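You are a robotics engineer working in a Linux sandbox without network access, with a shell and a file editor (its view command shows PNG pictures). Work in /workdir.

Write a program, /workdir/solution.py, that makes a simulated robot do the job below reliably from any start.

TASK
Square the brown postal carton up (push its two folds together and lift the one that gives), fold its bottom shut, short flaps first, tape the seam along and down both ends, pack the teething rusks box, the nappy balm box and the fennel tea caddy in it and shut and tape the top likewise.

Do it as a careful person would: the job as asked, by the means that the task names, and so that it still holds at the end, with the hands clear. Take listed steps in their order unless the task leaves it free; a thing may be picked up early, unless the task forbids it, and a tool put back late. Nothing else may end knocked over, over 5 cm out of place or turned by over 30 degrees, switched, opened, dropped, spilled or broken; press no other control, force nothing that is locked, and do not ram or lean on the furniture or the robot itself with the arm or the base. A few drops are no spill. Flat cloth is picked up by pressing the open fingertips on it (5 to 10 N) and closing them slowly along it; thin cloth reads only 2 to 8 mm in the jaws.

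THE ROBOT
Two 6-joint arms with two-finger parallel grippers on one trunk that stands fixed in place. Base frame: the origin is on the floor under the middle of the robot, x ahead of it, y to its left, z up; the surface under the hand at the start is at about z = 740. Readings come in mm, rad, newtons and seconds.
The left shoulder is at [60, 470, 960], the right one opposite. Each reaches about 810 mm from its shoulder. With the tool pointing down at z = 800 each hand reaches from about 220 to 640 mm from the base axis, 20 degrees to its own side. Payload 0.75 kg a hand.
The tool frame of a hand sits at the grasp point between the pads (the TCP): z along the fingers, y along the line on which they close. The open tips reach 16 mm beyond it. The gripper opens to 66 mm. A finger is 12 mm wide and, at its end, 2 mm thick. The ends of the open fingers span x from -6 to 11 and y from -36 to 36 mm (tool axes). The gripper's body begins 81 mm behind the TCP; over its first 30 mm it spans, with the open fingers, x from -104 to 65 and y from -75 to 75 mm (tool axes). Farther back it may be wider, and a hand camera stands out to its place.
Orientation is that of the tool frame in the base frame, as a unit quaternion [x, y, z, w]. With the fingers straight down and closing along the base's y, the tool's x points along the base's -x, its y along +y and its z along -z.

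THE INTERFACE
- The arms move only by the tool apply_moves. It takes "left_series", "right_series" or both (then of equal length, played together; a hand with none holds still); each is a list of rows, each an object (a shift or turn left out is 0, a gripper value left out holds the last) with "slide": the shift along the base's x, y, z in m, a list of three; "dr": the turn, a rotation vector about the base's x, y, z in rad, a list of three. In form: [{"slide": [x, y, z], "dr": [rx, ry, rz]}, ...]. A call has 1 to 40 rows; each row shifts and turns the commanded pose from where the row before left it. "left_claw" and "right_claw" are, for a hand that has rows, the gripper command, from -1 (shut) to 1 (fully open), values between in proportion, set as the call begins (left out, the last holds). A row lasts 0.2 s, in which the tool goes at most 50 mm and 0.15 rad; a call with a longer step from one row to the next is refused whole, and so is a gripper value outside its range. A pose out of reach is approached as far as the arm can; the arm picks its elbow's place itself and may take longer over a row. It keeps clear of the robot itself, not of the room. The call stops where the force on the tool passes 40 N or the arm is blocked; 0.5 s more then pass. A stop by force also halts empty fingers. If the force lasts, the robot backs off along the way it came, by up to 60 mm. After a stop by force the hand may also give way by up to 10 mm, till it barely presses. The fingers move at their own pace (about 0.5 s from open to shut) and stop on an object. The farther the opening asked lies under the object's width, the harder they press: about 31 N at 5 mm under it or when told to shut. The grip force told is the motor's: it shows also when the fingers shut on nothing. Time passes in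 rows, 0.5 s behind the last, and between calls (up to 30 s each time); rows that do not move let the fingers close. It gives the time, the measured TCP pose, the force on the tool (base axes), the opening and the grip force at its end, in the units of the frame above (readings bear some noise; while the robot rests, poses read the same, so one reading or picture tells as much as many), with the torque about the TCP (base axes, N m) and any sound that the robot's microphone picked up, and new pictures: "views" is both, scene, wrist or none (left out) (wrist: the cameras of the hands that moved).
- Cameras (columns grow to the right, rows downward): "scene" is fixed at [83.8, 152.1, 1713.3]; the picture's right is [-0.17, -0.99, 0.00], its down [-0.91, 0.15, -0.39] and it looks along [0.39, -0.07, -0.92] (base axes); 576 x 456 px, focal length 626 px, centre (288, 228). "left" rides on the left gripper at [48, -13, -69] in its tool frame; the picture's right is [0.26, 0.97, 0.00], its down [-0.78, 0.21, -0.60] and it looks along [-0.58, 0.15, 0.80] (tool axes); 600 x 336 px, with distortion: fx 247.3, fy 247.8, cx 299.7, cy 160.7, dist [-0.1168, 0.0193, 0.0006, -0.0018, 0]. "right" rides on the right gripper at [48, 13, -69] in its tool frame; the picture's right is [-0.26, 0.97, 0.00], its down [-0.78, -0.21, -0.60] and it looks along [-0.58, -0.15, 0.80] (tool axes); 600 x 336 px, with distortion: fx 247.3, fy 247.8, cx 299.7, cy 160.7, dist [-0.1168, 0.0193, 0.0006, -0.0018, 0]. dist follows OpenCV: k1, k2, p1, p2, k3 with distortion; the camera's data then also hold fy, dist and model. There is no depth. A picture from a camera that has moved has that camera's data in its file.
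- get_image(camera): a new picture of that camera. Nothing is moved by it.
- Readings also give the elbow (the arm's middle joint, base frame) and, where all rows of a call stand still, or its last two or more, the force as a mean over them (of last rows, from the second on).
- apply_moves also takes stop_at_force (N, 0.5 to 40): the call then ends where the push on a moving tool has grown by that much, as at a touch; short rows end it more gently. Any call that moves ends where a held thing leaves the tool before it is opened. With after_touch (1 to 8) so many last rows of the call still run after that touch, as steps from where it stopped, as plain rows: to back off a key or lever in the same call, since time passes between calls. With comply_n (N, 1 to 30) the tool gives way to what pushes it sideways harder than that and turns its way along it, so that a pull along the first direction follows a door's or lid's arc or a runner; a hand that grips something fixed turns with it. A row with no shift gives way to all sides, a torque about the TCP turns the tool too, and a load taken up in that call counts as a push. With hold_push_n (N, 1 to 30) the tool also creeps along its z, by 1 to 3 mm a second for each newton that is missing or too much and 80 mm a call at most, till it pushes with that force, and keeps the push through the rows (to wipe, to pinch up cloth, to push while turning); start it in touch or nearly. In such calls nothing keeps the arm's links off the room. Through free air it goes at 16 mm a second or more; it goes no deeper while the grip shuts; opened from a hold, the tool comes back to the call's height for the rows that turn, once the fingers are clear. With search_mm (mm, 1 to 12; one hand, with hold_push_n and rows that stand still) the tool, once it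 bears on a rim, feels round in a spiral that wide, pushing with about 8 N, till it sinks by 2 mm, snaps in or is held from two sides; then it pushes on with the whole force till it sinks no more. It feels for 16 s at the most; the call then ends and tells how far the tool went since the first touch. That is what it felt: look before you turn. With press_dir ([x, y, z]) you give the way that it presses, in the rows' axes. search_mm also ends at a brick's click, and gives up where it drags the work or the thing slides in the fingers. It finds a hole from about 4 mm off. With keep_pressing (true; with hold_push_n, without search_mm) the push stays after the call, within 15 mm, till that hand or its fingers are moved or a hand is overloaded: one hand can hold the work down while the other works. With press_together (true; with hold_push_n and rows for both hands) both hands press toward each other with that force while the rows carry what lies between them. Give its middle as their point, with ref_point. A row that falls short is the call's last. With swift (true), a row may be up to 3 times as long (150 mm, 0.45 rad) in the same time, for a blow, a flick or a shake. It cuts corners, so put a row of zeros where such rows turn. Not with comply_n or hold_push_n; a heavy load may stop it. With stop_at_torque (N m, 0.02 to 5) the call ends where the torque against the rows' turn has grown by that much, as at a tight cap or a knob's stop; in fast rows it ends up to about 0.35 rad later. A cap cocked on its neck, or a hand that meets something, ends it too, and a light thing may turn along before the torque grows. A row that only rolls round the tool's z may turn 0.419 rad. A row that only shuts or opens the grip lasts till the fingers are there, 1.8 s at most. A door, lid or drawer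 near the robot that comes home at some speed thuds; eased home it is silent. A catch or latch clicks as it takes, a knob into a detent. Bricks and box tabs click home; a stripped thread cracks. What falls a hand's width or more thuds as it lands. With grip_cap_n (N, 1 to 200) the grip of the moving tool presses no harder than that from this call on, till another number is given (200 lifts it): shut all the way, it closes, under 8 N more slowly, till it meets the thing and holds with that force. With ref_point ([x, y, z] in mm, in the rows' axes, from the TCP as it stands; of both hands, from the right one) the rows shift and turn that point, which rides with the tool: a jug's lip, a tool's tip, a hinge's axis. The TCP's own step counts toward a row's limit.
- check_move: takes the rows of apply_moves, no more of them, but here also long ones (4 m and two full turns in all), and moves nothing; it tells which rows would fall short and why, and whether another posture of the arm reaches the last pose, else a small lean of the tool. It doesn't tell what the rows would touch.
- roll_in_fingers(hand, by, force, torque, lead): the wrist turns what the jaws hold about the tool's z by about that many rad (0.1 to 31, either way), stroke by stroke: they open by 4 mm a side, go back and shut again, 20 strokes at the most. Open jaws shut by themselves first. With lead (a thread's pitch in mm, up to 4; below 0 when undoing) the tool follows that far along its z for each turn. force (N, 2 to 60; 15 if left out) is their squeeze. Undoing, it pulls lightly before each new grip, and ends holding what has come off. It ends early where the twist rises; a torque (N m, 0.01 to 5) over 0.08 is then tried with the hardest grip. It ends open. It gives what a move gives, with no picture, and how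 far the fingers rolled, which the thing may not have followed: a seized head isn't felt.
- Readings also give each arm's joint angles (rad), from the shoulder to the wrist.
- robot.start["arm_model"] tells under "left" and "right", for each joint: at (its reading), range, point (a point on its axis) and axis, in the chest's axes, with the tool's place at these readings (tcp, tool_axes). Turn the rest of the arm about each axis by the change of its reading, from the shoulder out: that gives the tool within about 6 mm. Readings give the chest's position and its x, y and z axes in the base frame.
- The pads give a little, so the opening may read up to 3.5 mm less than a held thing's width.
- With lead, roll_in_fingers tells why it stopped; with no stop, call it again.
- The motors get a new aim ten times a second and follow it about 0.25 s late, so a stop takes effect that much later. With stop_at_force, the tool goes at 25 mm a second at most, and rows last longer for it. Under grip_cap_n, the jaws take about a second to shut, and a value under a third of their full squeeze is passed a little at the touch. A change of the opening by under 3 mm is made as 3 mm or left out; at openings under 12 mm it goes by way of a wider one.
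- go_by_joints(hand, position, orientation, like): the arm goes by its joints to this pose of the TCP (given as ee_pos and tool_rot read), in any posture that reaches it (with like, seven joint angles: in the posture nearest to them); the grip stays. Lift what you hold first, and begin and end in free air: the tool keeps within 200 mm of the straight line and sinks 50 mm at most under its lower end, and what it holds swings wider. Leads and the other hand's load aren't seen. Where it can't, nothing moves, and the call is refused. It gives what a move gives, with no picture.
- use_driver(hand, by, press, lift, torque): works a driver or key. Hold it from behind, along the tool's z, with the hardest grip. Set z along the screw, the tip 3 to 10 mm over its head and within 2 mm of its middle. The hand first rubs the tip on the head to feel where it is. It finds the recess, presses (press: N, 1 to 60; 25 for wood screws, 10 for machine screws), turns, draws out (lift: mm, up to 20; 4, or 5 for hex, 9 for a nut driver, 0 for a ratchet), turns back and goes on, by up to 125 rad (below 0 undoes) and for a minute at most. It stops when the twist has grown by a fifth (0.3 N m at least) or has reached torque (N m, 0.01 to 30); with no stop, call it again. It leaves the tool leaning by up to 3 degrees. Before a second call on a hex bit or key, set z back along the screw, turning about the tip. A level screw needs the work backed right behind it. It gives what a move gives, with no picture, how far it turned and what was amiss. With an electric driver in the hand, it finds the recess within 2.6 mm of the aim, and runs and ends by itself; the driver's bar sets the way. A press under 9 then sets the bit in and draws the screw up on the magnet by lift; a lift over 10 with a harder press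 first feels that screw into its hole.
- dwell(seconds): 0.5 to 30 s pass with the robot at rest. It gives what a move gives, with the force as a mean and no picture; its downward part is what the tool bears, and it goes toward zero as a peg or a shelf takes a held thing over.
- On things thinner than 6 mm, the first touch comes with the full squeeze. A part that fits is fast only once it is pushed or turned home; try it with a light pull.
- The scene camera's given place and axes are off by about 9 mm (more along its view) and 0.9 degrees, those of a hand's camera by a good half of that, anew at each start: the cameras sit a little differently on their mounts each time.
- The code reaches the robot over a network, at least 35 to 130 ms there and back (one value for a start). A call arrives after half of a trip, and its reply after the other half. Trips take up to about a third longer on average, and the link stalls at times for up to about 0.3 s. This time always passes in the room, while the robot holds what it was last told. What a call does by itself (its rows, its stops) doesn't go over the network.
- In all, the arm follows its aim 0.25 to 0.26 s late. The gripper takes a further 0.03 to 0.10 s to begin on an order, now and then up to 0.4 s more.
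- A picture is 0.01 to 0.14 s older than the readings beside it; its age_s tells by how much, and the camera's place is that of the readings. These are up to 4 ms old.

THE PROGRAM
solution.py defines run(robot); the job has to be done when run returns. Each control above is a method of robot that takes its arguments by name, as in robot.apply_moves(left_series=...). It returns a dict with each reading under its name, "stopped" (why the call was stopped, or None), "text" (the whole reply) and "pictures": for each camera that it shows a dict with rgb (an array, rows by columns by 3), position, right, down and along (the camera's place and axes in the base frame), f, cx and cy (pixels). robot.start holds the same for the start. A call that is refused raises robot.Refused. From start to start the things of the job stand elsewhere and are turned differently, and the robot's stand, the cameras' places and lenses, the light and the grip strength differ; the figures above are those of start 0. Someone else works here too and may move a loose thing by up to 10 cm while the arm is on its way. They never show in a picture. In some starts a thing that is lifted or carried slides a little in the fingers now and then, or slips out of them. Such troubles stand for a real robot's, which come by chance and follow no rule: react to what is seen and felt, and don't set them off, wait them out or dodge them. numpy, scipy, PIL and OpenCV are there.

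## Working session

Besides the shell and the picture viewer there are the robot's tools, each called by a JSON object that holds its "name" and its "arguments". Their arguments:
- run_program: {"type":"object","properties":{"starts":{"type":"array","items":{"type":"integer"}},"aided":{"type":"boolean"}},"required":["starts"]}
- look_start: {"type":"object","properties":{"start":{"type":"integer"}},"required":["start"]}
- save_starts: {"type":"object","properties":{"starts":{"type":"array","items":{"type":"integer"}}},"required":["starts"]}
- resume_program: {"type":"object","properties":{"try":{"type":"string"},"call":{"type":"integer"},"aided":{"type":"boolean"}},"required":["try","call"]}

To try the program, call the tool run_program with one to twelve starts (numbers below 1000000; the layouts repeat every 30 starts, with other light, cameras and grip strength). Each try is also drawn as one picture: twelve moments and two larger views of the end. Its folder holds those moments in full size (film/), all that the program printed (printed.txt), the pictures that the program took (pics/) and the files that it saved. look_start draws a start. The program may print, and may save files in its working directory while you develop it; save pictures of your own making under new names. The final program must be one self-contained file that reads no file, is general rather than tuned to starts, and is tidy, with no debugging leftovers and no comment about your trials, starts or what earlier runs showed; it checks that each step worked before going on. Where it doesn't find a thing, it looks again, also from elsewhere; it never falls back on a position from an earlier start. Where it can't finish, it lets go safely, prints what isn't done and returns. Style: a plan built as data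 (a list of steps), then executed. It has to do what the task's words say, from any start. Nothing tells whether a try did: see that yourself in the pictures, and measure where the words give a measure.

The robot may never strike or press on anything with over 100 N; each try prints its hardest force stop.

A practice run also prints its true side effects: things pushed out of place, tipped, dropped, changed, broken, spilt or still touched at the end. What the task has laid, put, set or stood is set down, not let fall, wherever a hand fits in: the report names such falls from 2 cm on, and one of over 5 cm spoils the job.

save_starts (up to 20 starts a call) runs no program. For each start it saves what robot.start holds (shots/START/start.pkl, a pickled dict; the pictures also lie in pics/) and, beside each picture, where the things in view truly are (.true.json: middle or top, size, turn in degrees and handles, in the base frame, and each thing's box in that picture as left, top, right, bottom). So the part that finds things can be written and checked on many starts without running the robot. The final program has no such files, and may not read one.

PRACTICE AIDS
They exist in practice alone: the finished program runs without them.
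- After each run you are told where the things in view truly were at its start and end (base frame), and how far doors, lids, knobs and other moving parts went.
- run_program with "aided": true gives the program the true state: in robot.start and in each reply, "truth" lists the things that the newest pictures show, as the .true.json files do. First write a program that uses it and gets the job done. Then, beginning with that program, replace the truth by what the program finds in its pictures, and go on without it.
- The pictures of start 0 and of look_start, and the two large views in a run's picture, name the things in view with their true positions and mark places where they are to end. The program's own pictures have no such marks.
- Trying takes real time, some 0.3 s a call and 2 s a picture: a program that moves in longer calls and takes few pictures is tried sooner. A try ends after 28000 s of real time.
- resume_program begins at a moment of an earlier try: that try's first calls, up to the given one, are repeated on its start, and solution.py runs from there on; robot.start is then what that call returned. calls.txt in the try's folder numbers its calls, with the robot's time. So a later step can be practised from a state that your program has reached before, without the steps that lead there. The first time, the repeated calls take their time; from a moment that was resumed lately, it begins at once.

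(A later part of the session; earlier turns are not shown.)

```bash
cd /workdir; cat dev/lib1.py dev/sq.py dev/gun.py dev/st.py
```

```text
import numpy as np, cv2, json, time, pickle
from scipy.spatial.transform import Rotation as Rot
np.set_printoptions(precision=1, suppress=True, linewidth=200)
A = lambda *v: np.array(v, float)
def unit(v):
    v = np.asarray(v, float); return v / np.linalg.norm(v)
def rot(axis, deg): return Rot.from_rotvec(unit(axis) * np.radians(deg)).as_matrix()
X, Y, Z = np.eye(3)
DOWN = np.diag([-1., 1., -1.])
def frame(z, y):
    z = unit(z); y = unit(np.asarray(y, float) - z * np.dot(y, z)); return np.column_stack([np.cross(y, z), y, z])
def framex(z, x):
    z = unit(z); x = unit(np.asarray(x, float) - z * np.dot(x, z)); return np.column_stack([x, np.cross(z, x), z])
def rv(R): return Rot.from_matrix(R).as_rotvec()
def RV(v): return Rot.from_rotvec(v).as_matrix()
def Ry(a): c, s = np.cos(a), np.sin(a); return np.array([[c, 0, s], [0, 1, 0], [-s, 0, c]])
def Rz(a): c, s = np.cos(a), np.sin(a); return np.array([[c, -s, 0], [s, c, 0], [0, 0, 1]])
sind = lambda a: np.sin(np.radians(a)); cosd = lambda a: np.cos(np.radians(a))
SG = {'left': -1, 'right': 1}
LIM = np.array([[-3.05, 3.05], [-1.81, 1.22], [0.035, 3.1], [-3.05, 3.05], [-1.83, 2.19], [-3.05, 3.05]])
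def fk(h, q, full=False):
    s = SG[h]; S = A(60, -470 * s, 960); R1 = Rz(s * q[0])
    E = S + R1 @ Ry(q[1]) @ A(59.55, 0, 300); R3 = R1 @ Ry(q[1] + q[2]); W = E + R3 @ A(0, 0, 300)
    R4 = R3 @ Rz(s * q[3]); R = R4 @ Ry(q[4]) @ Rz(s * q[5]); p = W + R @ A(0, 0, 199.7)
    if not full: return p, R
    ax = [s * Z, R1[:, 1], R1[:, 1], s * R3[:, 2], R4[:, 1], s * R[:, 2]]; pt = [S, S, E, W, W, W]
    J = np.array([np.r_[np.cross(a, p - o) / 1000, a] for a, o in zip(ax, pt)]).T
    return p, R, J, E, W
def ik(h, p, R, near=None):
    s = SG[h]; d = np.asarray(p) - R @ A(0, 0, 199.7) - A(60, -470 * s, 960)
    q1 = np.arctan2(d[1], d[0]); r = np.hypot(d[0], d[1]); D = np.hypot(r, d[2]); a, b = 305.85, 300.
    c = (D * D - a * a - b * b) / (2 * a * b)
    if abs(c) > 1: return None
    e = np.arccos(c); t = np.arctan2(r, d[2]) - np.arctan2(b * np.sin(e), a + b * c)
    q2 = t - 0.196; q3 = e + 0.196
    M = (Rz(q1) @ Ry(q2 + q3)).T @ R
    q5 = np.arccos(np.clip(M[2, 2], -1, 1)); q4 = np.arctan2(M[1, 2], M[0, 2]); q6 = np.arctan2(M[2, 1], -M[2, 0])
    sols = [A(s * q1, q2, q3, s * q4, q5, s * q6), A(s * q1, q2, q3, s * (q4 + np.pi), -q5, s * (q6 + np.pi))]
    ref = np.zeros(6) if near is None else near
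    for q in sols: q[[3, 5]] = ref[[3, 5]] + (q[[3, 5]] - ref[[3, 5]] + np.pi) % (2 * np.pi) - np.pi
    return min(sols, key=lambda q: np.abs(q - ref)[3:].sum())
LOG = []
def log(*a):
    with open('log.txt', 'a') as f: f.write(' '.join(' '.join(str(x) for x in a).split()).replace('[ ', '[') + '\n')
LAG = np.radians([0.16, 0.55, 0.38, 0.17, 0.14, 0.15])
STIFF = A(80, 220, 180, 25, 40, 15)
LAG0 = np.radians([.13, .25, .23, .2, .15, .17]); LAG1 = A(0, .5, .3, 0, 0, .2)
def sag(h, q):
    p, R, J, E, W = fk(h, q, True); S = A(60, -470 * SG[h], 960)
    g = lambda c, o, j: np.cross(c - o, Z) @ J[3:, j] / 1000
    return np.radians([0, 1.1 * g(E, S, 1) + 1.2 * g(W, S, 1) + 0.5 * g(p, S, 1), 0.4 * g(W, E, 2) + 1.2 * g(p, E, 2), 2.2 * g(p, W, 3), 1.2 * g(p, W, 4), 0])
def load(h, q, F, at=np.zeros(3)):
    p, R, J = fk(h, q, True)[:3]; return J.T @ np.r_[F, np.cross(R @ at, F) / 1000] / STIFF
class Bot:
    def __init__(s, robot):
        s.r = robot; s.last = robot.start; s.n = 0; s.cmd = {}; s.aim = {}; s.way = {}; s.F = {}; s.carry = {h: np.zeros(3) for h in SG}
        s.com = {h: np.zeros(3) for h in SG}; s.pt = {h: np.zeros(3) for h in SG}; s.mem = {}
        for h in SG:
            s.cmd[h] = s.pose(h); s.way[h] = np.zeros(6); s.F[h] = np.zeros(3); s.aim[h] = s.servo(h, ik(h, *s.pose(h), s.q(h)))
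        if 'STATE' in globals(): s.__dict__.update(pickle.loads(STATE))
        s.keep()
    def keep(s):
        with open('states.pkl', 'ab') as f: pickle.dump({'bot': pickle.dumps({k: getattr(s, k) for k in ('cmd', 'aim', 'way', 'F', 'carry', 'com', 'pt', 'mem')}), **{k: v for k, v in s.last.items() if k not in ('pictures', 'text')}}, f)
    def pose(s, h):
        return np.array(s.last[h + '_ee_pos'], float), Rot.from_quat(s.last[h + '_tool_rot']).as_matrix()
    def q(s, h): return np.delete(A(*s.last[h + '_joint angles']), 2)
    def servo(s, h, q, push=0):
        give = sag(h, q) + load(h, q, s.carry[h], s.com[h]) + push
        return fk(h, q + give + (LAG0 + LAG1 * np.abs(give)) * s.way[h])
    def nudge(s, h, d, gain=.7):
        s.aim[h] = (s.aim[h][0] + gain * d * (d @ (s.pose(h)[0] - s.cmd[h][0])), s.aim[h][1])
    def sync(s, h, gain=0.7):
        (p, R), (pc, Rc), (pa, Ra) = s.pose(h), s.cmd[h], s.aim[h]
        s.aim[h] = (pa + gain * (p - pc), RV(gain * rv(R @ Rc.T)) @ Ra)
    def go(s, left=None, right=None, v=30., w=0.11, tail=0, tag='', free='', fr=3., **kw):
        T = {h: t for h, t in (('left', left), ('right', right)) if t is not None}
        T = {h: (t if isinstance(t, list) else [t]) for h, t in T.items()}
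        rows = {h: [] for h in T}; cm = {h: [] for h in T}; start = dict(s.cmd); Fs = dict(s.F)
        for k in range(max(len(t) for t in T.values())):
            d = {}; P0 = dict(s.cmd); F0 = dict(s.F)
            for h in T:
                p0, R0 = s.cmd[h]
                p1, R1, *F = T[h][min(k, len(T[h]) - 1)]; s.F[h] = np.array(F[0], float) if F else np.zeros(3)
                p1 = p0 if p1 is None else np.array(p1, float); R1 = R0 if R1 is None else R1
                d[h] = (p1 - p0, rv(R1 @ R0.T)); s.cmd[h] = (p1, R1)
            n = int(np.ceil(max(max(np.linalg.norm(a) / v, np.linalg.norm(b) / w, np.linalg.norm(s.F[h] - F0[h]) / fr, 1) for h, (a, b) in d.items())))
            for h in T:
                cm[h] += [(P0[h][0] + d[h][0] * i / n, RV(d[h][1] * i / n) @ P0[h][1], F0[h] + (s.F[h] - F0[h]) * i / n) for i in range(1, n + 1)]
        for h in T:
            q = ik(h, *start[h], s.q(h)); bad = False
            if q is None: q = s.q(h)
            qt = q + load(h, q, Fs[h], s.pt[h])
            for p, R, F in cm[h] + cm[h][-1:] * tail:
                q1 = ik(h, p, R, q)
                if q1 is None: log('!! reach', tag, h, p); raise RuntimeError('reach ' + tag)
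                if not bad and ((q1 < LIM[:, 0]).any() or (q1 > LIM[:, 1]).any() or np.abs(q1 - q).max() > 0.5): log('!! joints', tag, h, p, np.degrees(q), np.degrees(q1)); bad = True
                q = q1; q1 = q + load(h, q, F, s.pt[h]); s.way[h] = np.clip(s.way[h] + (q1 - qt) / np.radians(0.15), -1, 1); qt = q1
                pa, Ra = s.servo(h, q, qt - q)
                dp, dr = pa - s.aim[h][0], rv(Ra @ s.aim[h][1].T)
                dp = np.round(dp * min(1, 49 / (np.linalg.norm(dp) + 1e-9)), 1); dr = np.round(dr * min(1, 0.147 / (np.linalg.norm(dr) + 1e-9)), 3)
                s.aim[h] = (s.aim[h][0] + dp, RV(dr) @ s.aim[h][1])
                rows[h].append({'slide': list(np.round(dp / 1000, 4)), 'dr': list(dr)})
        n = len(rows[h]); views = kw.pop('views', None)
        for i in range(0, n, 40):
            k2 = dict(kw)
            if views and i + 40 >= n: k2['views'] = views
            if hasattr(type(s.r), 'dry'): s.r.dry(s, T, cm); s.n += 1; continue
            s.last = s.r.apply_moves(**{h + '_series': rows[h][i:i + 40] for h in T}, **k2); s.n += 1
            if s.last['stopped']:
                log('STOP', s.last['stopped']); s.mem['stops'] = s.mem.get('stops', 0) + 1
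                if s.mem['stops'] > 2: raise RuntimeError('stops')
                break
        for k in s.last:
            if not any(w in k for w in ('left', 'right', 'chest', 'text', 'time_s', 'stopped', 'truth', 'pictures', 'stops', 'arm_model', 'heard')) or 'short' in k: log('  >>', k, s.last[k])
        for h in T:
            s.show(h, tag)
            if not s.last['stopped'] and h[0] in free: s.sync(h)
        if s.last['stopped']:
            for h in SG: s.aim[h] = s.cmd[h] = s.pose(h); s.F[h] = np.zeros(3)
        s.keep(); return s.last
    def swing(s, left=None, right=None, **kw):
        T = {}
        for h, t in (('left', left), ('right', right)):
            if t is not None:
                q0 = ik(h, *s.cmd[h], s.q(h)); q1 = ik(h, *t[:2], A(0, 0, 0, 0, 1.5, 0))
                if q1[4] < 0: q1 = ik(h, *t[:2], q1 + A(0, 0, 0, np.pi, 0, np.pi))
                q1[3:] = (q1[3:] + np.pi) % (2 * np.pi) - np.pi; T[h] = (q0, q1)
        n = 2 + int(max(np.abs(a - c).max() for a, c in T.values()) / .2)
        return s.go(**{h: [fk(h, a + (c - a) * t) for t in np.linspace(0, 1, n)[1:]] for h, (a, c) in T.items()}, **kw)
    def show(s, h, tag=''):
        p, R = s.pose(h)
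        if not getattr(s, 'quiet', 0): log(s.n, tag, h[0], p.round().astype(int), 'e', p - s.cmd[h][0], '%.1f' % np.degrees(np.linalg.norm(rv(R @ s.cmd[h][1].T))), 'F', A(*s.last[h + '_force']).round().astype(int), *(('w', s.last[h + '_grip_width'], 'q', np.degrees(s.q(h)).round().astype(int)) if getattr(s, 'more', 0) else ()))
    def truth(s, old=1):
        T = {t['name'].replace('brown postal carton', 'c'): t for t in s.last['truth']}
        M = s.mem.setdefault('T', {}); M.update({k: t for k, t in T.items() if k[:2] != 'c '})
        return {**M, **T} if old else T
    def carton(s):
        T = s.truth(0); P, Q, D, E = [], [], [], []
        for k, sg in (('c left wall', 0), ('c right wall', 0), ('c back wall', 1)):
            if k in T: s.th = 180 - T[k]['now'] if sg else T[k]['now']
        th = getattr(s, 'th', 90); d = A(cosd(th), 0, sind(th))
        mid = dict(front=-86.75 * d, back=86.75 * d, left=-121.75 * X, right=121.75 * X); ax = dict(front=-X, back=X, left=d, right=-d); s.flaps = {}
        for k, t in T.items():
            w = k.split()
            if k == 'c': P.append(mid['front']); Q.append(t['centre'])
            elif w[0] == 'c' and w[-1] == 'wall': P.append(mid[w[1]]); Q.append(t['centre'])
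            elif w[0] == 'c' and w[-1] == 'flap':
                e = 1 if w[2] == 'top' else -1; s.flaps[w[1][0] + w[2][0]] = t['now']
                P.append(mid[w[1]] + e * Y * (47 if w[1] in ('left', 'right') else 50.5)); Q.append(t['pivot']); D.append(-e * ax[w[1]] * 60); E.append(A(*t['axis']) * 60)
        if len(P) < 2 or not D: return None
        P, Q = np.array(P), np.array(Q); R = Rot.align_vectors(np.r_[Q - Q.mean(0), E], np.r_[P - P.mean(0), D])[0].as_matrix()
        return Q.mean(0) - R @ P.mean(0), R
    def state(s):
        c = s.carton()
        if c is None: return log('    carton unseen')
        G, R = c; k = np.argmax(np.abs(R[2])); up = R[:, k] * np.sign(R[2, k])
        log('    carton', G.round().astype(int), 'yaw %.1f' % np.degrees(np.arctan2(R[1, 0], R[0, 0])), 'up', '-+'[int(R[2, k] > 0)] + 'uvw'[k], np.degrees(up[:2]), 'th %.0f' % s.th, ' '.join('%s:%.0f' % kv for kv in sorted(s.flaps.items()) if abs(kv[1]) > 1.5))
def look(hand, eye, target, up=Z):
    sg = 1 if hand == 'right' else -1
    C = np.column_stack([A(-0.26 * sg, 0.97, 0), A(-0.78, -0.21 * sg, -0.6), A(-0.58, -0.15 * sg, 0.8)])
    u, _, vt = np.linalg.svd(C); C = u @ vt
    al = unit(np.asarray(target, float) - eye); dn = unit(-np.asarray(up, float) + al * np.dot(up, al))
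    R = np.column_stack([np.cross(dn, al), dn, al]) @ C.T
    return np.asarray(eye, float) - R @ A(48, 13 * sg, -69), R
def tip(p, R, *F): return (np.asarray(p, float) - R @ A(0, 0, 16), R, *F)
def tipat(b, h): p, R = b.pose(h); return p + 16 * R[:, 2]
def lean(t, w): return framex(-Z * cosd(t) + w * sind(t), np.cross(Z, w) * np.sign(w[1]))
def claw(w): return min(1., w / 33 - 1)
def touch(b, T, first=7, step=2.5):
    b.go(**{h: (t[0] + first * Z, *t[1:]) for h, t in T.items()}, v=5, tail=1)
    e0 = {h: b.pose(h)[0][2] - b.cmd[h][0][2] for h in T}; F0 = {h: b.last[h + '_force'][2] for h in T}; z = {h: first for h in T}; out = {}
    for k in range(10):
        was = {h: b.pose(h)[0][2] for h in T if h not in out}
        for h in was: z[h] -= step
        b.quiet = 1; b.go(**{h: (T[h][0] + z[h] * Z, *T[h][1:]) for h in was}, v=4, tail=1); b.quiet = 0
        for h in was:
            now = b.pose(h)[0][2]; F = b.last[h + '_force'][2] - F0[h]
            if F > 12 or (was[h] - now < .2 * step and now - b.cmd[h][0][2] - e0[h] > 3): out[h] = now - T[h][0][2]; log('touch', h, k, '%.1f %.1f %.1f' % (out[h], z[h], F))
        if len(out) == len(T): return out
    raise RuntimeError('no touch')
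def flat(b):
    c = b.truth()['c']; u = A(cosd(c['yaw']), sind(c['yaw']), 0); log('flat', c['centre'], c['yaw']); return A(*c['centre'][:2], 740), u
def drag(b, E=A(315, 20, 740)):
    C, u = flat(b); K = np.column_stack([u, np.cross(Z, u), Z]); d = -90 - np.degrees(np.arctan2(u[1], u[0]))
    def f(s, t, up=0, F=0):
        M = rot(Z, d * t) @ K; return tip(C + (E - C) * t + M @ A(85 - 135 * s, -28, 13.7 - 4 * (s > 0) + up), M @ framex(-Z, -Y), -F * Z)
    pair(b, f, [(0, 70), (0, 20)], left_claw=-1, right_claw=-1, free='lr', tail=1)
    z = touch(b, {h: f(s, 0) for h, s in HAND}); b.state()
    g = lambda s, t, up=0, F=0: f(s, t, up + z['left' if s > 0 else 'right'], F)
    pair(b, g, [(t, 0, 8) for t in np.linspace(0, 1, 6)], v=10, tail=2); b.state()
    pair(b, g, [(1, 0, 0), (1, 15)], v=4); pair(b, g, [(1, 90)], free='lr', views='scene'); b.state()
def square(b, tl=22, tr=22, g=6):
    C, u = flat(b); v = np.cross(Z, u); RL = lambda t: lean(t, u); RR = lambda t: lean(t, -u)
    L = C - 125 * u - 15 * v + (g / 2 + 2) * sind(tl) * Z; P = C + 292 * u - 15 * v + 2 * sind(tr) * Z
    b.go(left=tip(L - 10 * u + 90 * Z, RL(tl)), right=tip(P + 12 * u + 90 * Z, RR(tr)), free='lr', tail=1, left_claw=claw(g), right_claw=-1)
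    b.go(left=tip(L - 10 * u + 20 * Z, RL(tl)), right=tip(P + 12 * u + 20 * Z, RR(tr)), free='lr', v=15, tail=1)
    z = touch(b, dict(left=tip(L - 10 * u, RL(tl)), right=tip(P + 12 * u, RR(tr))))
    pl = tipat(b, 'left'); floor = tipat(b, 'right')[2]
    b.go(left=tip(pl, RL(tl), -8 * Z), right=tip(A(*(P + 14 * u)[:2], floor + 8), RR(tr)), v=4, tail=1)
    for lift in (8.5, 10, 7, 8.5):
        pr = A(*P[:2], floor + lift)
        for k in range(4):
            b.go(right=tip(pr + 12 * u, RR(tr)), v=4); b.go(right=tip(pr + 6 * u, RR(tr)), v=2, tail=1); b.nudge('right', Z, 1)
            if abs(tipat(b, 'right')[2] - pr[2]) < .8: break
        for d in range(-8, -50, -4):
            b.quiet = 1; b.go(right=tip(pr + d * u, RR(tr)), v=2, tail=1); b.quiet = 0
            if (tipat(b, 'right') - pr) @ u - d > 3.5: break
        log('fold', d, '%.1f %.1f' % ((tipat(b, 'right') - pr) @ u, tipat(b, 'right')[2] - floor)); b.state()
        pr = pr + u * ((tipat(b, 'right') - pr) @ u)
        arc = lambda th: pr + 170 * (u * (cosd(th) - 1) + Z * (sind(th) - sind(2)))
        b.go(left=tip(pl, RL(tl), 3 * u - 10 * Z), right=tip(pr, RR(tr), -6 * u), v=2, fr=1, tail=1)
        b.go(left=[tip(pl, RL(tl), 4 * u - 10 * Z), tip(pl, RL(tl), 6 * u - 12 * Z)], right=[tip(arc(10), RR(28), -7 * u), tip(arc(10), RR(28), -13 * u)], v=5, tail=2); b.state()
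        for th, F in ((16, 10), (24, 6), (35, 4)):
            d = unit((240 + 170 * cosd(th)) * u + 170 * sind(th) * Z)
            b.go(right=tip(arc(th), RR(28), -F * d), left=tip(pl, RL(tl), F * u / 2 - F * Z), v=6, tail=th == 35, tag=str(th)); b.state()
        log('off', (tipat(b, 'right') - arc(35)) @ u)
        break
    for th, F, sh, t, t2, dz in [(48, 3, 0, tl, 30, 1), (60, 3, 0, tl, 30, 2), (60, 4, 1, tl, 30, 2), (72, 3, 1, 30, 38, 3), (80, 3, 1, 40, 45, 3)]:
        d = unit((240 + 170 * cosd(th)) * u + 170 * sind(th) * Z); up = 7 * (sh > 0); sh = sh * (80 * u + 95 * v)
        if up and th == 60: b.go(left=tip(pl + 5 * Z, RL(t), u), v=2)
        b.go(right=tip(arc(th) + sh - dz * Z, RR(t2), -F * d), left=tip(pl + sh + up * Z, RL(t), F * u / 2 - (0 if up else F * Z)), v=6, tag=str(th)); b.state()
    def vee(th, up=0, V=0, w=28):
        R = RR(90 - th / 2); H = (2.2 + V * cosd(th)) / sind(th) if V else 0
        return tip(arc(th) + sh + (1.5 + up) * Z + R[:, 2] * (w / 2 * cosd(th / 2) - 3.5) / sind(th / 2), R, -H * u - V * Z)
    b.go(right=tip(arc(80) + sh - 3 * Z, RR(45), -2 * u), right_claw=claw(28), tail=2); b.state()
    z = touch(b, dict(right=(*vee(80)[:2], -2 * u)))['right']; b.state()
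    b.go(right=[vee(80, z, 10), vee(84, z, 11)], v=3, tail=1); b.state()
    b.go(left=[tip(pl + sh - 15 * u + 12 * Z, RL(40)), tip(pl + sh - 35 * u + 40 * Z, RL(42))], right=[vee(88, z, 11), vee(94, z, 10)], v=5); b.state()
    b.go(left=tip(pl + sh - 160 * u + 200 * Z, RL(45)), v=25, free='l')
    b.go(right=[vee(th, z, V) for th, V in [(100, 9), (107, 8), (114, 7), (120, 6), (126, 5), (132, 5)]], v=6, tail=2); b.state()
    if QUICK: raise RuntimeError('quick')
    for k in range(2): b.r.dwell(seconds=30)
    b.go(right=[vee(th, z, V) for th, V in [(125, 3), (115, 3), (105, 3), (97, 3), (90, 2), (80, 0)]], v=6); b.state()
    b.go(right=(b.cmd['right'][0] + 25 * u + 40 * Z, None), v=8, free='r', views='scene'); b.state()
ROLLER = A(142.5, -51.5, 0); GRIP = A(-44, -17.5, 2); GRIP_R = rot(Y, -12) @ DOWN
def gunR(nose, pitch): return rot(np.cross(Z, nose), pitch) @ np.column_stack([nose, Z, np.cross(nose, Z)])
def gunat(p, Rg, *F): return (p + Rg @ (GRIP - ROLLER), Rg @ GRIP_R, *F)
def slerp(R0, R1, t): return RV(rv(R1 @ R0.T) * t) @ R0
def raise_path(p, Rg):
    R1 = gunR(rot(Z, min(5, np.degrees(np.arctan2(Rg[1, 0], Rg[0, 0])))) @ X, 66); W = []
    for t in np.linspace(0, 1, 13):
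        R = slerp(Rg, R1, t); c = R[2, 2]
        W.append(gunat(A(p[0], p[1], 740 + 29 * c + 12 * np.sqrt(max(0, 1 - c * c)) + max(0, 0.6 - c) * 150) - Rg[:, 0] * 110 * t, R))
    return W
def pick_gun(b, g):
    Rg = rot(Z, g['yaw']); p = A(*g['centre']) + Rg @ ROLLER
    b.go(right=gunat(p + 130 * Z, Rg), right_claw=.6, free='r', tail=1)
    b.go(right=gunat(p + 45 * Z, Rg), free='r', v=20, tail=1)
    b.go(right=gunat(p, Rg), v=10, tail=1)
    b.go(right=gunat(p, Rg), right_claw=-1, tail=4)
    W = raise_path(p, Rg)
    for k in (1, 5, 9): b.go(right=W[k:k + 4], v=12, w=.06, tail=1); gunerr(b)
    return p, Rg
def gunerr(b):
    g = b.truth(0).get('red tape gun'); p, R = b.pose('right'); Rg = R @ GRIP_R.T
    if g: log('   gun', Rg.T @ (A(*g['centre']) - p) + GRIP, 'h', Rg.T @ (A(*g['handles'][0]) - p) + GRIP - A(-93.7, -17.5, 0), g['yaw'], g['tilt'], g['foot_top_z'], 'w', b.last['right_grip_width'], [(k, t['centre']) for k, t in b.truth().items() if 'tape' in k and 'gun' not in k])
def pinch(G, Rc, s, al=10, h=58, depth=14, back=0):
    R = Rc @ rot(X, -al) @ frame(Y, -X)
    return G + Rc @ A(122 * s, -133 + depth, h) - back * R[:, 2], R
def stand(b, E=A(345, -20, 0), E2=A(420, -50, 0)):
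    G, R = b.carton(); G = G + 58 * cosd(b.th) * R[:, 0]; b.state()
    two = lambda W, **kw: b.go(left=[pinch(*w[:2], -1, back=w[2]) for w in W], right=[pinch(*w[:2], 1, back=w[2]) for w in W], **kw)
    two([(G + 120 * Z, R, 60), (G + 10 * Z, R, 60)], left_claw=.3, right_claw=.3, free='lr', tail=1)
    two([(G, R, 45)], free='lr', tail=1, v=10)
    two([(G, R, 0)], v=8, tail=1, views='both'); b.state()
    two([(G, R, 0)], left_claw=-1, right_claw=-1, tail=4, free=''); b.state()
    def mid(t):
        a = 90 * t; P = G + (E - G) * t; P[2] = 740 + 136.5 * sind(a) + 88.5 * cosd(a) + 20
        return P, slerp(R, rot(Z, -90), t) @ rot(X, -a), 0
    two([mid(t) for t in np.linspace(0, .5, 5)], v=12, w=.06, tail=1, views='scene'); b.state()
    two([mid(t) for t in np.linspace(.6, 1, 5)], v=12, w=.06, tail=1, views='scene'); b.state()
    P, R1, _ = mid(1); P = P - 17 * Z
    two([(P, R1, 0)], v=4, tail=1); b.state()
    two([(P, R1, 0)], left_claw=.2, right_claw=.2, tail=3); b.state()
    two([(P, R1, 28)], v=15, tail=1)
    b.swing(left=(A(300, 300, 1060), DOWN), right=(A(300, -330, 1060), DOWN), free='lr', views='scene'); b.state()
```

```bash
cd /workdir; cat dev/fo.py dev/tp.py dev/fl.py dev/pk.py dev/tc.py dev/m.py
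```

```text
HAND = (('left', 1), ('right', -1))
def upright(b, ref=X):
    G, R = b.carton(); n = unit(R[:, 0] * A(1, 1, 0)); n = n * np.sign(n @ ref); return G, np.column_stack([n, np.cross(Z, n), Z])
def site(b, ref=X):
    G, K = upright(b, ref); H = G + 47 * Z
    return lambda p, R, *F: tip(H + K @ p, K @ R, *[K @ f for f in F])
def pair(b, f, W, **kw): return b.go(**{h: [f(s, *w) for w in W] for h, s in HAND}, **kw)
def spread(b, top=34):
    at = site(b, Y)
    def f(s, a, up=0, F=0):
        Q = rot(X, -s * a); R = Q @ rot(Y, 15 if s > 0 else -52) @ framex(-Z, s * X)
        return at(A(0 if s > 0 else -30, s * 86.75, 3.5) + Q @ A(0, 0, 66) - up * R[:, 2], R, -F * Z)
    pair(b, f, [(0, 110), (0, 55)], left_claw=.2, right_claw=.2, free='lr', tail=1)
    pair(b, f, [(0, 0)], v=10, tail=1, free='lr')
    pair(b, f, [(0, 0)], left_claw=-1, right_claw=-1, tail=3, views='scene'); b.state()
    pair(b, f, [(a, 0, 4) for a in np.linspace(0, top, 5)], v=10, w=.06, tail=2, views='scene'); b.state()
    pair(b, f, [(a, 0, 0) for a in np.linspace(top, .57 * (top - 10), 4)], v=10, w=.06, tail=1); b.state()
    pair(b, f, [(a, 0) for a in [.57 * (top - 10)]], left_claw=.2, right_claw=.2, tail=2); b.state()
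    pair(b, f, [(.57 * (top - 10), 60), (0, 120)], v=20, tail=1, free='lr', views='scene'); b.state()
def shorts(b, top=155):
    at = site(b, Y)
    def f(s, a, off=0, F=0):
        t = np.interp(a, [0, 70, 100, 150], [40, 30, 22, 0]); r = np.interp(a, [90, 150], [66, 60]); N = A(s * cosd(a), 0, sind(a))
        return at(A(s * (121.75 - r * sind(a)), 0, r * cosd(a)) + N * (off + 2 + 6 * abs(cosd(a + t))), rot(Y, s * t) @ framex(-Z, -s * X), -F * N)
    up = lambda s, z: at(A(s * 150, 0, z), rot(Y, s * 30) @ framex(-Z, -s * X))
    pair(b, lambda s: at(A(s * 190, 0, 190), rot(Y, s * 20) @ framex(-Z, Y)), [()], left_claw=.8, right_claw=.8, free='lr')
    pair(b, up, [(150,)], free='lr')
    pair(b, f, [(0, 30), (0, 12)], v=15, free='lr', tail=1)
    for As in ([0, 15, 30], [45, 60, 75], [90, 105, 120], [130, 140], [top]):
        pair(b, f, [(a, 0, min(a / 25, 4)) for a in As], v=6, tail=1, views='scene'); b.state()
    b.r.dwell(seconds=15)
    pair(b, f, [(a,) for a in (140, 125, 110, 95, 80)], v=8, tail=1, views='scene'); b.state()
    pair(b, up, [(150,)], free='lr', views='scene'); b.state()
def yaw(b, E=A(385, -70, 0), psi=11, a=15):
    G, K = upright(b, Y); H = G + 47 * Z; E = A(*E[:2], H[2]); d = psi - np.degrees(np.arctan2(K[1, 0], K[0, 0]))
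    def f(s, t, up=0):
        Q = rot(X, -s * a); R = Q @ rot(Y, 3 if s > 0 else -45) @ framex(-Z, -X); M = rot(Z, d * t) @ K
        return tip(H + (E - H) * t + M @ (A(0 if s > 0 else -25, s * 86.75, 3.5) + Q @ A(0, 0, 66) - up * R[:, 2]), M @ R)
    b.go(right=(A(400, -200, 1120), DOWN))
    pair(b, f, [(0, 62)], left_claw=.2, right_claw=.2, free='lr', tail=1)
    pair(b, f, [(0, 0)], v=10, tail=1, free='lr')
    pair(b, f, [(0, 0)], left_claw=-1, right_claw=-1, tail=3); b.state()
    pair(b, f, [(t,) for t in np.linspace(0, 1, 10)], v=12, w=.08, tail=2); b.state()
    pair(b, f, [(1,)], left_claw=.2, right_claw=.2, tail=2); b.state()
    pair(b, f, [(1, 50)], v=20, tail=1, free='lr', views='scene'); b.state()
def longs(b):
    at = site(b); f = lambda s, a, off=0, F=0: at(*longf(s, a, off, F, 20))
    pair(b, lambda s: at(*beside(s, 20, 170, 130)), [()], left_claw=.8, right_claw=.8, free='lr')
    pair(b, f, [(-15, 35), (-15, 12)], v=15, free='lr', tail=1)
    for As in ([-15, 0, 15, 30], [45, 60, 75], [90]):
        pair(b, f, [(a, 0, np.interp(a, [-15, 30, 90], [0, 3, 8])) for a in As], v=6, tail=1, views='scene'); b.state()
def beside(s, n, l, z): return A(n, s * l, z), rot(X, -s * 40) @ framex(-Z, -s * Y)
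HOLD = rot(Z, -25) @ rot(Y, -38) @ DOWN
def hold(b, n=-70):
    at = site(b); b.r.dwell(seconds=5)
    def f(a, off=0, F=0):
        N = A(0, cosd(a), sind(a)); return at(A(n, 56.75 - 57 * sind(a), 7.2 + 57 * cosd(a) + off) + 1.75 * N, HOLD, -F * N)
    b.go(left=[at(*longf(1, a, 0, 0, 20)) for a in (80, 65, 50, 35)], v=8)
    b.go(left=[at(*beside(1, 0, 120, 120)), at(A(n, 90, 120), rot(Z, -25) @ rot(Y, -20) @ DOWN), f(45, 45)], left_claw=1, free='l', tail=1); b.state()
    b.go(left=f(45, 12), free='l', tail=1, v=10)
    b.go(left=[f(50, 0, 1), f(60, 0, 3), f(75, 0, 6), f(90, 0, 10), f(90, 0, 14)], v=5, tail=2); b.state()
    b.go(right=at(*longf(-1, 90, 0, 0, 20)), v=5)
    b.go(right=[at(*longf(-1, 90, 25, 0, 20)), at(*beside(-1, 20, 170, 120))], v=20, free='r', views='scene'); b.state()
def place(b, E=A(385, -70, 0), psi=11, a=15):
    for k in range(2):
        G, K = upright(b); d = psi - np.degrees(np.arctan2(K[1, 0], K[0, 0]))
        if np.hypot(*(G - E)[:2]) < 8 and abs(d) < 3: return
        shift(b, E, psi, a)
class Gun:
    def __init__(s, b):
        s.b = b; G, s.K = upright(b); s.H = G + 52.25 * Z; s.m = b.mem.setdefault('gun', dict(l=0., r=np.zeros(3), n=0.))
        b.carry['right'] = 3.5 * Z; b.com['right'] = GRIP_R.T @ (A(20, 0, 0) - GRIP); b.pt['right'] = GRIP_R.T @ (ROLLER - GRIP)
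    def at(s, n, z, p, F=(0, 0), l=0):
        Rg = RV(s.m['r']) @ gunR(s.K[:, 0], p); F = s.K @ A(F[0], 0, F[1])
        give = (np.cross(Rg @ (ROLLER - GRIP), F) + np.cross(Rg @ (A(20, 0, 0) - GRIP), 2 * Z)) @ Rg[:, 2] / 110
        return s.H + s.K @ A(n, l + s.m['l'], z) + Rg @ (GRIP - ROLLER), Rg @ rot(Z, give) @ GRIP_R, F
    def true(s):
        b = s.b; g = b.truth(0).get('red tape gun'); p, R = b.pose('right'); Rg = R @ GRIP_R.T; k = s.K.T @ (p + Rg @ (ROLLER - GRIP) - s.H)
        if not g or hasattr(type(b.r), 'dry'): return k, k, Rg
        c = A(*g['centre']); d = A(*g['handles'][0]) - c; z = Rg[:, 2] * A(1, 1, 0); z = unit(z) * sind(g['tilt']) + Z * cosd(g['tilt'])
        Rt = Rot.align_vectors([d, z * 60], [A(-93.7, -17.5, 0), Z * 60])[0].as_matrix()
        return k, s.K.T @ (c + Rt @ ROLLER - s.H), Rt
    def go(s, *W, look=0, **kw):
        b = s.b; kw.setdefault('v', 4); kw.setdefault('tail', 2); b.quiet = 1; b.go(right=[s.at(*w) for w in W], views='scene', **kw); b.quiet = 0
        if b.last['stopped']: raise RuntimeError('stop')
        k, t, Rt = s.true(); w = W[-1]; e = np.cross(Rt[:, 2], -s.K[:, 1]); l = w[4] if len(w) > 4 else 0
        if len(w) < 4 or w[3][1] == 0: b.nudge('right', Z, .5)
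        if look: s.m['off'] = t[1] - k[1]; s.m['r'] = s.m['r'] + .7 * e
        s.m['l'] -= .6 * (k[1] + s.m['off'] - l)
        Rg = b.pose('right')[1] @ GRIP_R.T; pit = lambda R: np.degrees(np.arctan2(-R[2, 0], R[:, 0] @ s.K[:, 0]))
        log(b.n, w, 'kin', k.round().astype(int), '%.0f' % pit(Rg), 'true', t.round().astype(int), '%.0f' % pit(Rt), 'ax', np.degrees(s.K.T @ e)[::2].round().astype(int), 'F', A(*b.last['right_force']).round().astype(int), 'T', b.last['right_ft_torque'][1], 'w', b.last['right_grip_width'], 'D%d' % np.linalg.norm(fk('right', b.q('right'), True)[4] - A(60, -470, 960)), b.last.get('heard') or '')
        return b.last.get('heard') or ''
SIDE = rot(X, -40) @ framex(-Z, -Y)
def rehold(b, n=-70):
    at = site(b)
    b.go(left=at(A(n, 0, 9), HOLD), v=5)
    b.go(left=[at(A(n - 12, 3, 24), HOLD), at(A(n - 20, 110, 50), HOLD), at(A(-20, 110, 50), SIDE), at(A(-10, 62, 25), SIDE)], v=20, free='l', tail=1)
    b.go(left=[at(A(-10, 56, 9), SIDE), at(A(-10, 56, 9), SIDE, -20 * Z)], v=4, tail=2); b.state()
def tape(b):
    g = Gun(b); T = (-1.5, -7); g.m['off'] = 0
    g.go((160, 50, 56, (0, 0), -120), v=25, look=1); g.go((160, 40, 56), v=20, look=1); g.go((162, 10, 56), v=8); g.go((162, -42, 58), v=8, look=1)
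    g.go((147, -42, 60, (-1, 0)), (135, -42, 76, (-3, 0)))
    for F in (4.2, 5, 5.8, 6.6):
        if 'rip' in g.go((135, -42, 76, (-F, 0)), look=F < 5): break
    for z, p in ((-30, 76), (-18, 76), (-6, 74)): g.go((135, z, p, (-F, 0)))
    g.go((135, -6, 72), (137, 6, 64), (132, 18, 58)); g.go((114, 18, 55), look=1); g.go((114, 10, 55), (112, 10, 55, T))
    for n in (95, 80): g.go((n, 10, 55, T))
    rehold(b)
    for n, p in ((60, 55), (35, 55), (10, 53), (-15, 51), (-40, 48), (-65, 43), (-90, 37), (-116, 31)): g.go((n, 10, p, T if n > -50 else (-1.5, -6)), look=n in (60, -15, -90))
    g.go((-116, 10, 30), (-125, 16, 28), (-143, 12, 28)); g.go((-143, -6, 28), look=1); g.go((-135, -6, 28))
    for F in (6, 7, 8, 9, 10, 11):
        if 'rip' in g.go((-135, 2, 28, (F, 0))): break
    for z in (-8, -18, -28): g.go((-135, z, 28, (F + 1, -1)))
    g.go((-135, -36, 28), (-150, -30, 30), (-157, 6, 38)); g.go((-165, 60, 45), v=8); g.go((-100, 85, 60, (0, 0), -200), v=20); b.state()
def unhold2(b):
    at = site(b)
    b.go(left=at(A(-10, 56, 9), SIDE), v=5); b.go(left=[at(A(-10, 62, 40), SIDE), at(A(-10, 170, 120), SIDE)], v=20, free='l')
def inspect(b):
    G, K = upright(b); H = G + 30 * Z
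    R = K @ framex(rot(Z, 60) @ X, rot(Z, -30) @ X)
    b.swing(right=(H + K @ A(175, -170, 90), R)); b.go(right=(H + K @ A(175, -70, 10), R), views='wrist', tail=1)
    b.go(right=(H + K @ A(175, -170, 90), R)); b.swing(right=(A(400, -400, 1000), DOWN))
    b.swing(left=look('left', H + K @ A(-215, 60, 170), H + K @ A(-122, 0, 0), X), views='both', tail=1)
def put_gun(b, g):
    Rg = rot(Z, g['yaw']); p = A(*g['centre']) + Rg @ ROLLER; W = raise_path(p, Rg)[::-1]
    b.go(right=[(W[0][0] + 60 * Z, W[0][1]), W[0]], v=20)
    b.carry['right'] = 2 * Z
    b.go(right=W[1:], v=10, w=.06, tail=2); gunerr(b); b.carry['right'] = 0 * Z; b.pt['right'] = 0 * Z
    b.go(right=gunat(p, Rg), right_claw=.6, tail=3); gunerr(b)
    b.go(right=gunat(p + 130 * Z, Rg), v=20, free='r', tail=1, views='scene'); log(b.truth().get('red tape gun'))
def clampat(s, C, K, phi, half, F=0, t=0):
    return tip(C + K @ A(0, s * half, 0), K @ rot(Y, phi) @ rot(X, -s * (90 - t)) @ framex(-Z, s * Y), -s * F * K[:, 1])
def tipover(b, E=A(410, -20, 0)):
    G, K = upright(b); C = G - 25 * K[:, 0]; y0 = np.degrees(np.arctan2(K[1, 0], K[0, 0])); K1 = np.eye(3); E = A(*E[:2], 740 + 123.5 + 25)
    b.swing(**{h: clampat(s, C + 170 * Z, K, 0, 170, 0, 40) for h, s in HAND})
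    pair(b, clampat, [(C + 20 * Z, K, 0, 115, 0, 15), (C, K, 0, 105)], left_claw=.9, right_claw=.9, free='lr', tail=1)
    pair(b, clampat, [(C, K, 0, 88.5), (C, K, 0, 88.5, 10)], v=5, fr=1.5, tail=1, views='scene'); b.state()
    P = lambda t: (A(*(C + (E - C) * t)[:2], 740 + 148.5 * sind(90 * t) + 136.5 * cosd(90 * t) + 15), rot(Z, y0 * (1 - t)), 90 * t, 88.5, 10)
    for t0 in (0, .5): pair(b, clampat, [P(t) for t in t0 + np.linspace(0, .5, 6)], v=10, w=.07, tail=1, views='scene'); b.state()
    pair(b, clampat, [(E - 3 * Z, K1, 90, 88.5, 10)], v=4, tail=1); b.state()
    pair(b, clampat, [(E, K1, 90, 88.5, 0), (E, K1, 90, 110)], v=5, fr=1.5)
    pair(b, clampat, [(E + 60 * Z, K1, 90, 140)], free='lr', views='scene'); b.state()
def upend(b, E=A(372, 45, 0), top=52):
    G, R = b.carton(); v = -unit(R[:, 1] * A(1, 1, 0)); K = np.column_stack([v, np.cross(Z, v), Z]); y0 = np.degrees(np.arctan2(v[1], v[0]))
    def f(s, P, M, back=0, a=0, out=0):
        Q = rot(X, -s * a); R = Q @ DOWN
        return tip(P + M @ (A(45, s * (86.75 + out), 50.5) + Q @ A(0, 0, 60 + back)), M @ R)
    M0 = K @ rot(Y, -90)
    b.swing(**{h: (A(300, s * 260 - 20, 1000), rot(Y, -45) @ DOWN) for h, s in HAND}, left_claw=.3, right_claw=.3, free='lr')
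    pair(b, f, [(G + 30 * Z, M0, 70, 0, 60), (G + 10 * Z, M0, 60)], free='lr', tail=1)
    pair(b, f, [(G, M0, 45)], free='lr', tail=1, v=10)
    pair(b, f, [(G, M0, 0)], v=8, tail=1, views='both'); b.state()
    pair(b, f, [(G, M0, 0)], left_claw=-1, right_claw=-1, tail=4); b.state()
    P = lambda t: (A(*(G + (E - G) * t)[:2], 740 + 52.25 * sind(90 * t) + 123.5 * cosd(90 * t) + 20), rot(Z, y0 * (1 - t)) @ rot(Y, 90 * t - 90))
    for t0 in (0, .5): pair(b, f, [P(t) for t in t0 + np.linspace(0, .5, 6)], v=12, w=.06, tail=1, views='scene'); b.state()
    P, M = P(1); P = P - 25 * Z
    pair(b, f, [(P, M)], v=4, tail=1); b.state()
    pair(b, f, [(P, M, 0, a) for a in np.linspace(0, top, 7)], v=10, w=.06, tail=4, views='scene'); b.state(); a = .57 * (top - 10)
    pair(b, f, [(P, M, 0, a) for a in np.linspace(top, a, 4)], v=10, w=.06, tail=1); b.state()
    pair(b, f, [(P, M, 0, a)], left_claw=.2, right_claw=.2, tail=2)
    pair(b, f, [(P, M, 60, a), (P, M, 110, a, 40)], v=20, tail=1, free='lr', views='scene'); b.state()
GOODS = [('teething rusks box', 70, 46, 22, 12, 0, 0, [(-20, -13), (-44, -13)]), ('nappy balm box', 34, 40, 16, 12, 90, 15, [(45, -12), (-17, -12)]), ('fennel tea caddy', 72, 53, 22, -10, 0, 0, [(-12, 45), (-12, 45)])]
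def pack(b, name, H, W, deep, lean, turn, off, path):
    t = b.truth()[name]; G, K = upright(b); G[2] = 747; log(name, t['centre'], t['yaw'], t['size'])
    M0 = rot(Z, t['yaw'] % 180 - 90 if 'caddy' not in name else 0); B = A(*t['centre'][:2], 744); M1 = K @ rot(Z, turn)
    R = rot(X, -lean) @ framex(-Z, Y); at = lambda p, M: tip(p + M @ A(0, off, H - deep), M @ R); op = min(1, (W + 18) / 33 - 1)
    b.swing(left=at(B + 130 * Z, M0), left_claw=op, free='l', tail=1, views='wrist')
    b.go(left=at(B + 45 * Z, M0), v=20, free='l', tail=1)
    b.go(left=at(B, M0), v=8, tail=1)
    b.go(left=at(B, M0), left_claw=-1, grip_cap_n=15, tail=7); log('w', b.last['left_grip_width'], b.last['left_grasp_force'])
    P = [G + K @ A(n, l, 0) for n, l in path]
    b.go(left=[at(B + 30 * Z, M0)], v=8)
    b.go(left=[at(A(*B[:2], 900), M0), at(A(P[0][0], P[0][1] + 200, 945), slerp(M0, M1, .6)), at(P[0] + 198 * Z, M1)], v=25, free='l', tail=1, views='both'); where(b, name)
    b.go(left=at(P[0] + 50 * Z, M1), v=15, free='l', tail=1); where(b, name)
    b.go(left=[at(P[0] + 8 * Z, M1), at(P[1] + 6 * Z, M1)], v=6, tail=1, views='scene'); where(b, name)
    b.go(left=at(P[1] - 2 * Z, M1), v=3, tail=1); where(b, name)
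    b.go(left=at(P[1] - 2 * Z, M1), left_claw=(W + 12) / 33 - 1, tail=3)
    b.go(left=[at(P[1] + 30 * Z, M1), at(A(*P[0][:2], 747) * .4 + P[1] * .6 + 70 * Z, M1), at(P[1] + 160 * Z, M1)], v=15, free='l', tail=1)
    b.go(left=at(A(P[1][0], P[1][1] + 200, 930), M1), free='l', views='scene'); b.state()
    for g in GOODS: where(b, g[0])
def where(b, name):
    t = b.truth(0).get(name)
    if t and b.carton(): G, K = upright(b); G[2] = 747; log('      ', name[:6], K.T @ (A(*t['centre']) - G), t['yaw'], t.get('tilt'))
def shift(b, E=A(385, -70, 0), psi=13, a=22):
    G, K = upright(b); H = G + 47 * Z; E = A(*E[:2], H[2]); d = psi - np.degrees(np.arctan2(K[1, 0], K[0, 0]))
    def f(s, t, up=0):
        Q = rot(X, -s * a); R = Q @ DOWN; M = rot(Z, d * t) @ K
        return tip(H + (E - H) * t + M @ (A(0, s * 86.75, 3.5) + Q @ A(0, 0, 66) - up * R[:, 2]), M @ R)
    b.swing(**{h: f(s, 0, 90) for h, s in HAND}, left_claw=.2, right_claw=.2, free='lr')
    pair(b, f, [(0, 50)], free='lr', tail=1)
    pair(b, f, [(0, 0)], v=10, tail=1, free='lr')
    pair(b, f, [(0, 0)], left_claw=-1, right_claw=-1, grip_cap_n=200, tail=3); b.state()
    pair(b, f, [(t,) for t in np.linspace(0, 1, 5)], v=10, w=.08, tail=2); b.state()
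    pair(b, f, [(1,)], left_claw=.2, right_claw=.2, tail=2); b.state()
    pair(b, f, [(1, 70)], v=20, tail=1, free='lr', views='scene'); b.state()
def nearf(a, off=0, F=0):
    t = np.interp(a, [0, 60, 90], [30, 20, 10]); r = np.interp(a, [0, 90], [66, 55]); N = A(-cosd(a), 0, sind(a))
    return A(-(121.75 - r * sind(a)), 35, r * cosd(a)) + N * (off + 4), rot(Y, -t) @ rot(Z, -15) @ framex(-Z, -Y), -F * N
def shortf(s, a, off=0, F=0):
    t = np.interp(a, [0, 70, 100, 150], [25, 15, 10, -5] if s > 0 else [40, 30, 25, 25]); k = np.interp(a, [0, 30, 60], [30, 15, 0]) * (s > 0)
    r = np.interp(a, [90, 150], [66, 60]); N = A(s * cosd(a), 0, sind(a))
    return A(s * (121.75 - r * sind(a)), 0, r * cosd(a)) + N * (off + 2 + 6 * abs(cosd(a + t))), rot(X, k) @ rot(Y, s * t) @ framex(-Z, -s * X), -F * N
def longf(s, a, off=0, F=0, n=0):
    t = np.interp(a, [-25, 40, 90], [58, 42, 35]); r = np.interp(a, [40, 90], [68, 56]); N = A(0, s * cosd(a), sind(a))
    return A(n, s * (86.75 - r * sind(a)), 3.5 + r * cosd(a)) + N * (off + 2 + 6 * abs(cosd(a + t))), rot(X, -s * t) @ framex(-Z, -s * Y), -F * N
def topshorts(b):
    at = site(b); up = lambda w, z: at(A(*w[0][:2], z), w[1]); f = lambda s, *w: at(*shortf(-s, *w))
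    b.swing(left=up(shortf(-1, 0, 30), 140), right=up(shortf(1, 0, 30), 140), left_claw=.5, right_claw=.5, free='lr')
    pair(b, f, [(0, 30), (0, 12)], v=15, free='lr', tail=1)
    for As in ([0, 15, 30], [45, 60, 75], [92]):
        pair(b, f, [(a, 0, min(a / 25, 4)) for a in As], v=6, tail=1, views='scene'); b.state()
    for As in ([105, 120], [130, 140], [155]):
        b.go(right=[f(-1, a, 0, 4) for a in As], v=6, tail=1, views='scene'); b.state()
    b.r.dwell(seconds=15)
    b.go(right=[f(-1, a) for a in (140, 125, 110, 95, 80)], left=[f(1, a) for a in (85, 75, 65, 55, 45)], v=8, tail=1); b.state()
    b.go(right=up(shortf(1, 50), 130), left=up(shortf(-1, 30), 130), free='lr', views='scene'); b.state()
def toplongs(b):
    at = site(b); up = lambda s, n, l, z: at(A(n, s * l, z), rot(X, -s * 40) @ framex(-Z, -s * Y))
    b.swing(left=at(*nearf(50, 75)), right=up(-1, 20, 180, 130), left_claw=-1, right_claw=.8, free='lr')
    b.go(left=[at(*nearf(50, 15)), at(*nearf(60, 0, 2)), at(*nearf(75, 0, 3)), at(*nearf(92, 0, 4))], v=8, tail=2); b.state()
    b.go(right=[at(*longf(-1, -23, o, 0, 20)) for o in (35, 12)], v=15, free='r', tail=1)
    for As in ([-23, -10, 0, 15, 30], [45, 60, 75], [90]):
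        b.go(right=[at(*longf(-1, a, 0, np.interp(a, [-23, 30, 90], [0, 3, 9]), 20)) for a in As], v=6, tail=1, views='scene'); b.state()
    b.go(left=[at(*nearf(90, 10)), at(nearf(90, 115)[0], nearf(40)[1])], v=15, free='l'); b.state()
    b.go(left=up(1, 20, 180, 130), left_claw=.8, free='l')
    b.go(left=[at(*longf(1, -23, o, 0, 20)) for o in (35, 12)], v=15, free='l', tail=1)
    for As in ([-23, -10, 0, 15, 30], [45, 60, 75], [90]):
        b.go(left=[at(*longf(1, a, 0, np.interp(a, [-23, 30, 90], [0, 3, 9]), 20)) for a in As], v=6, tail=1, views='scene'); b.state()
def away(b): b.truth(); b.swing(left=(A(250, 400, 1050), DOWN), right=(A(300, -400, 1000), DOWN), free='lr', views='scene'); b.truth()
def seal(b):
    b.swing(right=(A(330, -400, 980), DOWN), views='both'); g = b.truth()['red tape gun']; b.mem.pop('gun', None); log(g)
    pick_gun(b, g); tape(b); unhold2(b); put_gun(b, g)
QUICK = 0
def check(b, name):
    if name in ('hold', 'seal') and min([v for k, v in b.flaps.items() if k in ('fb', 'bb')] + [90]) < 85: raise RuntimeError('not shut')
    if name in ('square', 'stand', 'spread', 'shorts', 'yaw', 'longs') and b.th < 70: raise RuntimeError('not square')
def run(robot):
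    b = Bot(robot)
    steps = [away, drag, square, stand, spread, shorts, yaw, place, longs, hold, seal, tipover, upend, away, *[lambda b, g=g: pack(b, *g) for g in GOODS],
             lambda b: shift(b, A(358, -55, 0), -25), topshorts, shift, toplongs, hold, seal, away]
    for i, f in enumerate(steps):
        if i >= b.mem.get('step', 0): b.mem['step'] = i; b.keep(); log('=====', i, f.__name__, b.last['time_s']); f(b); check(b, f.__name__)
_run = run
def run(robot):
    try: _run(robot)
    except Exception as e: log('FAILED', repr(e))
```

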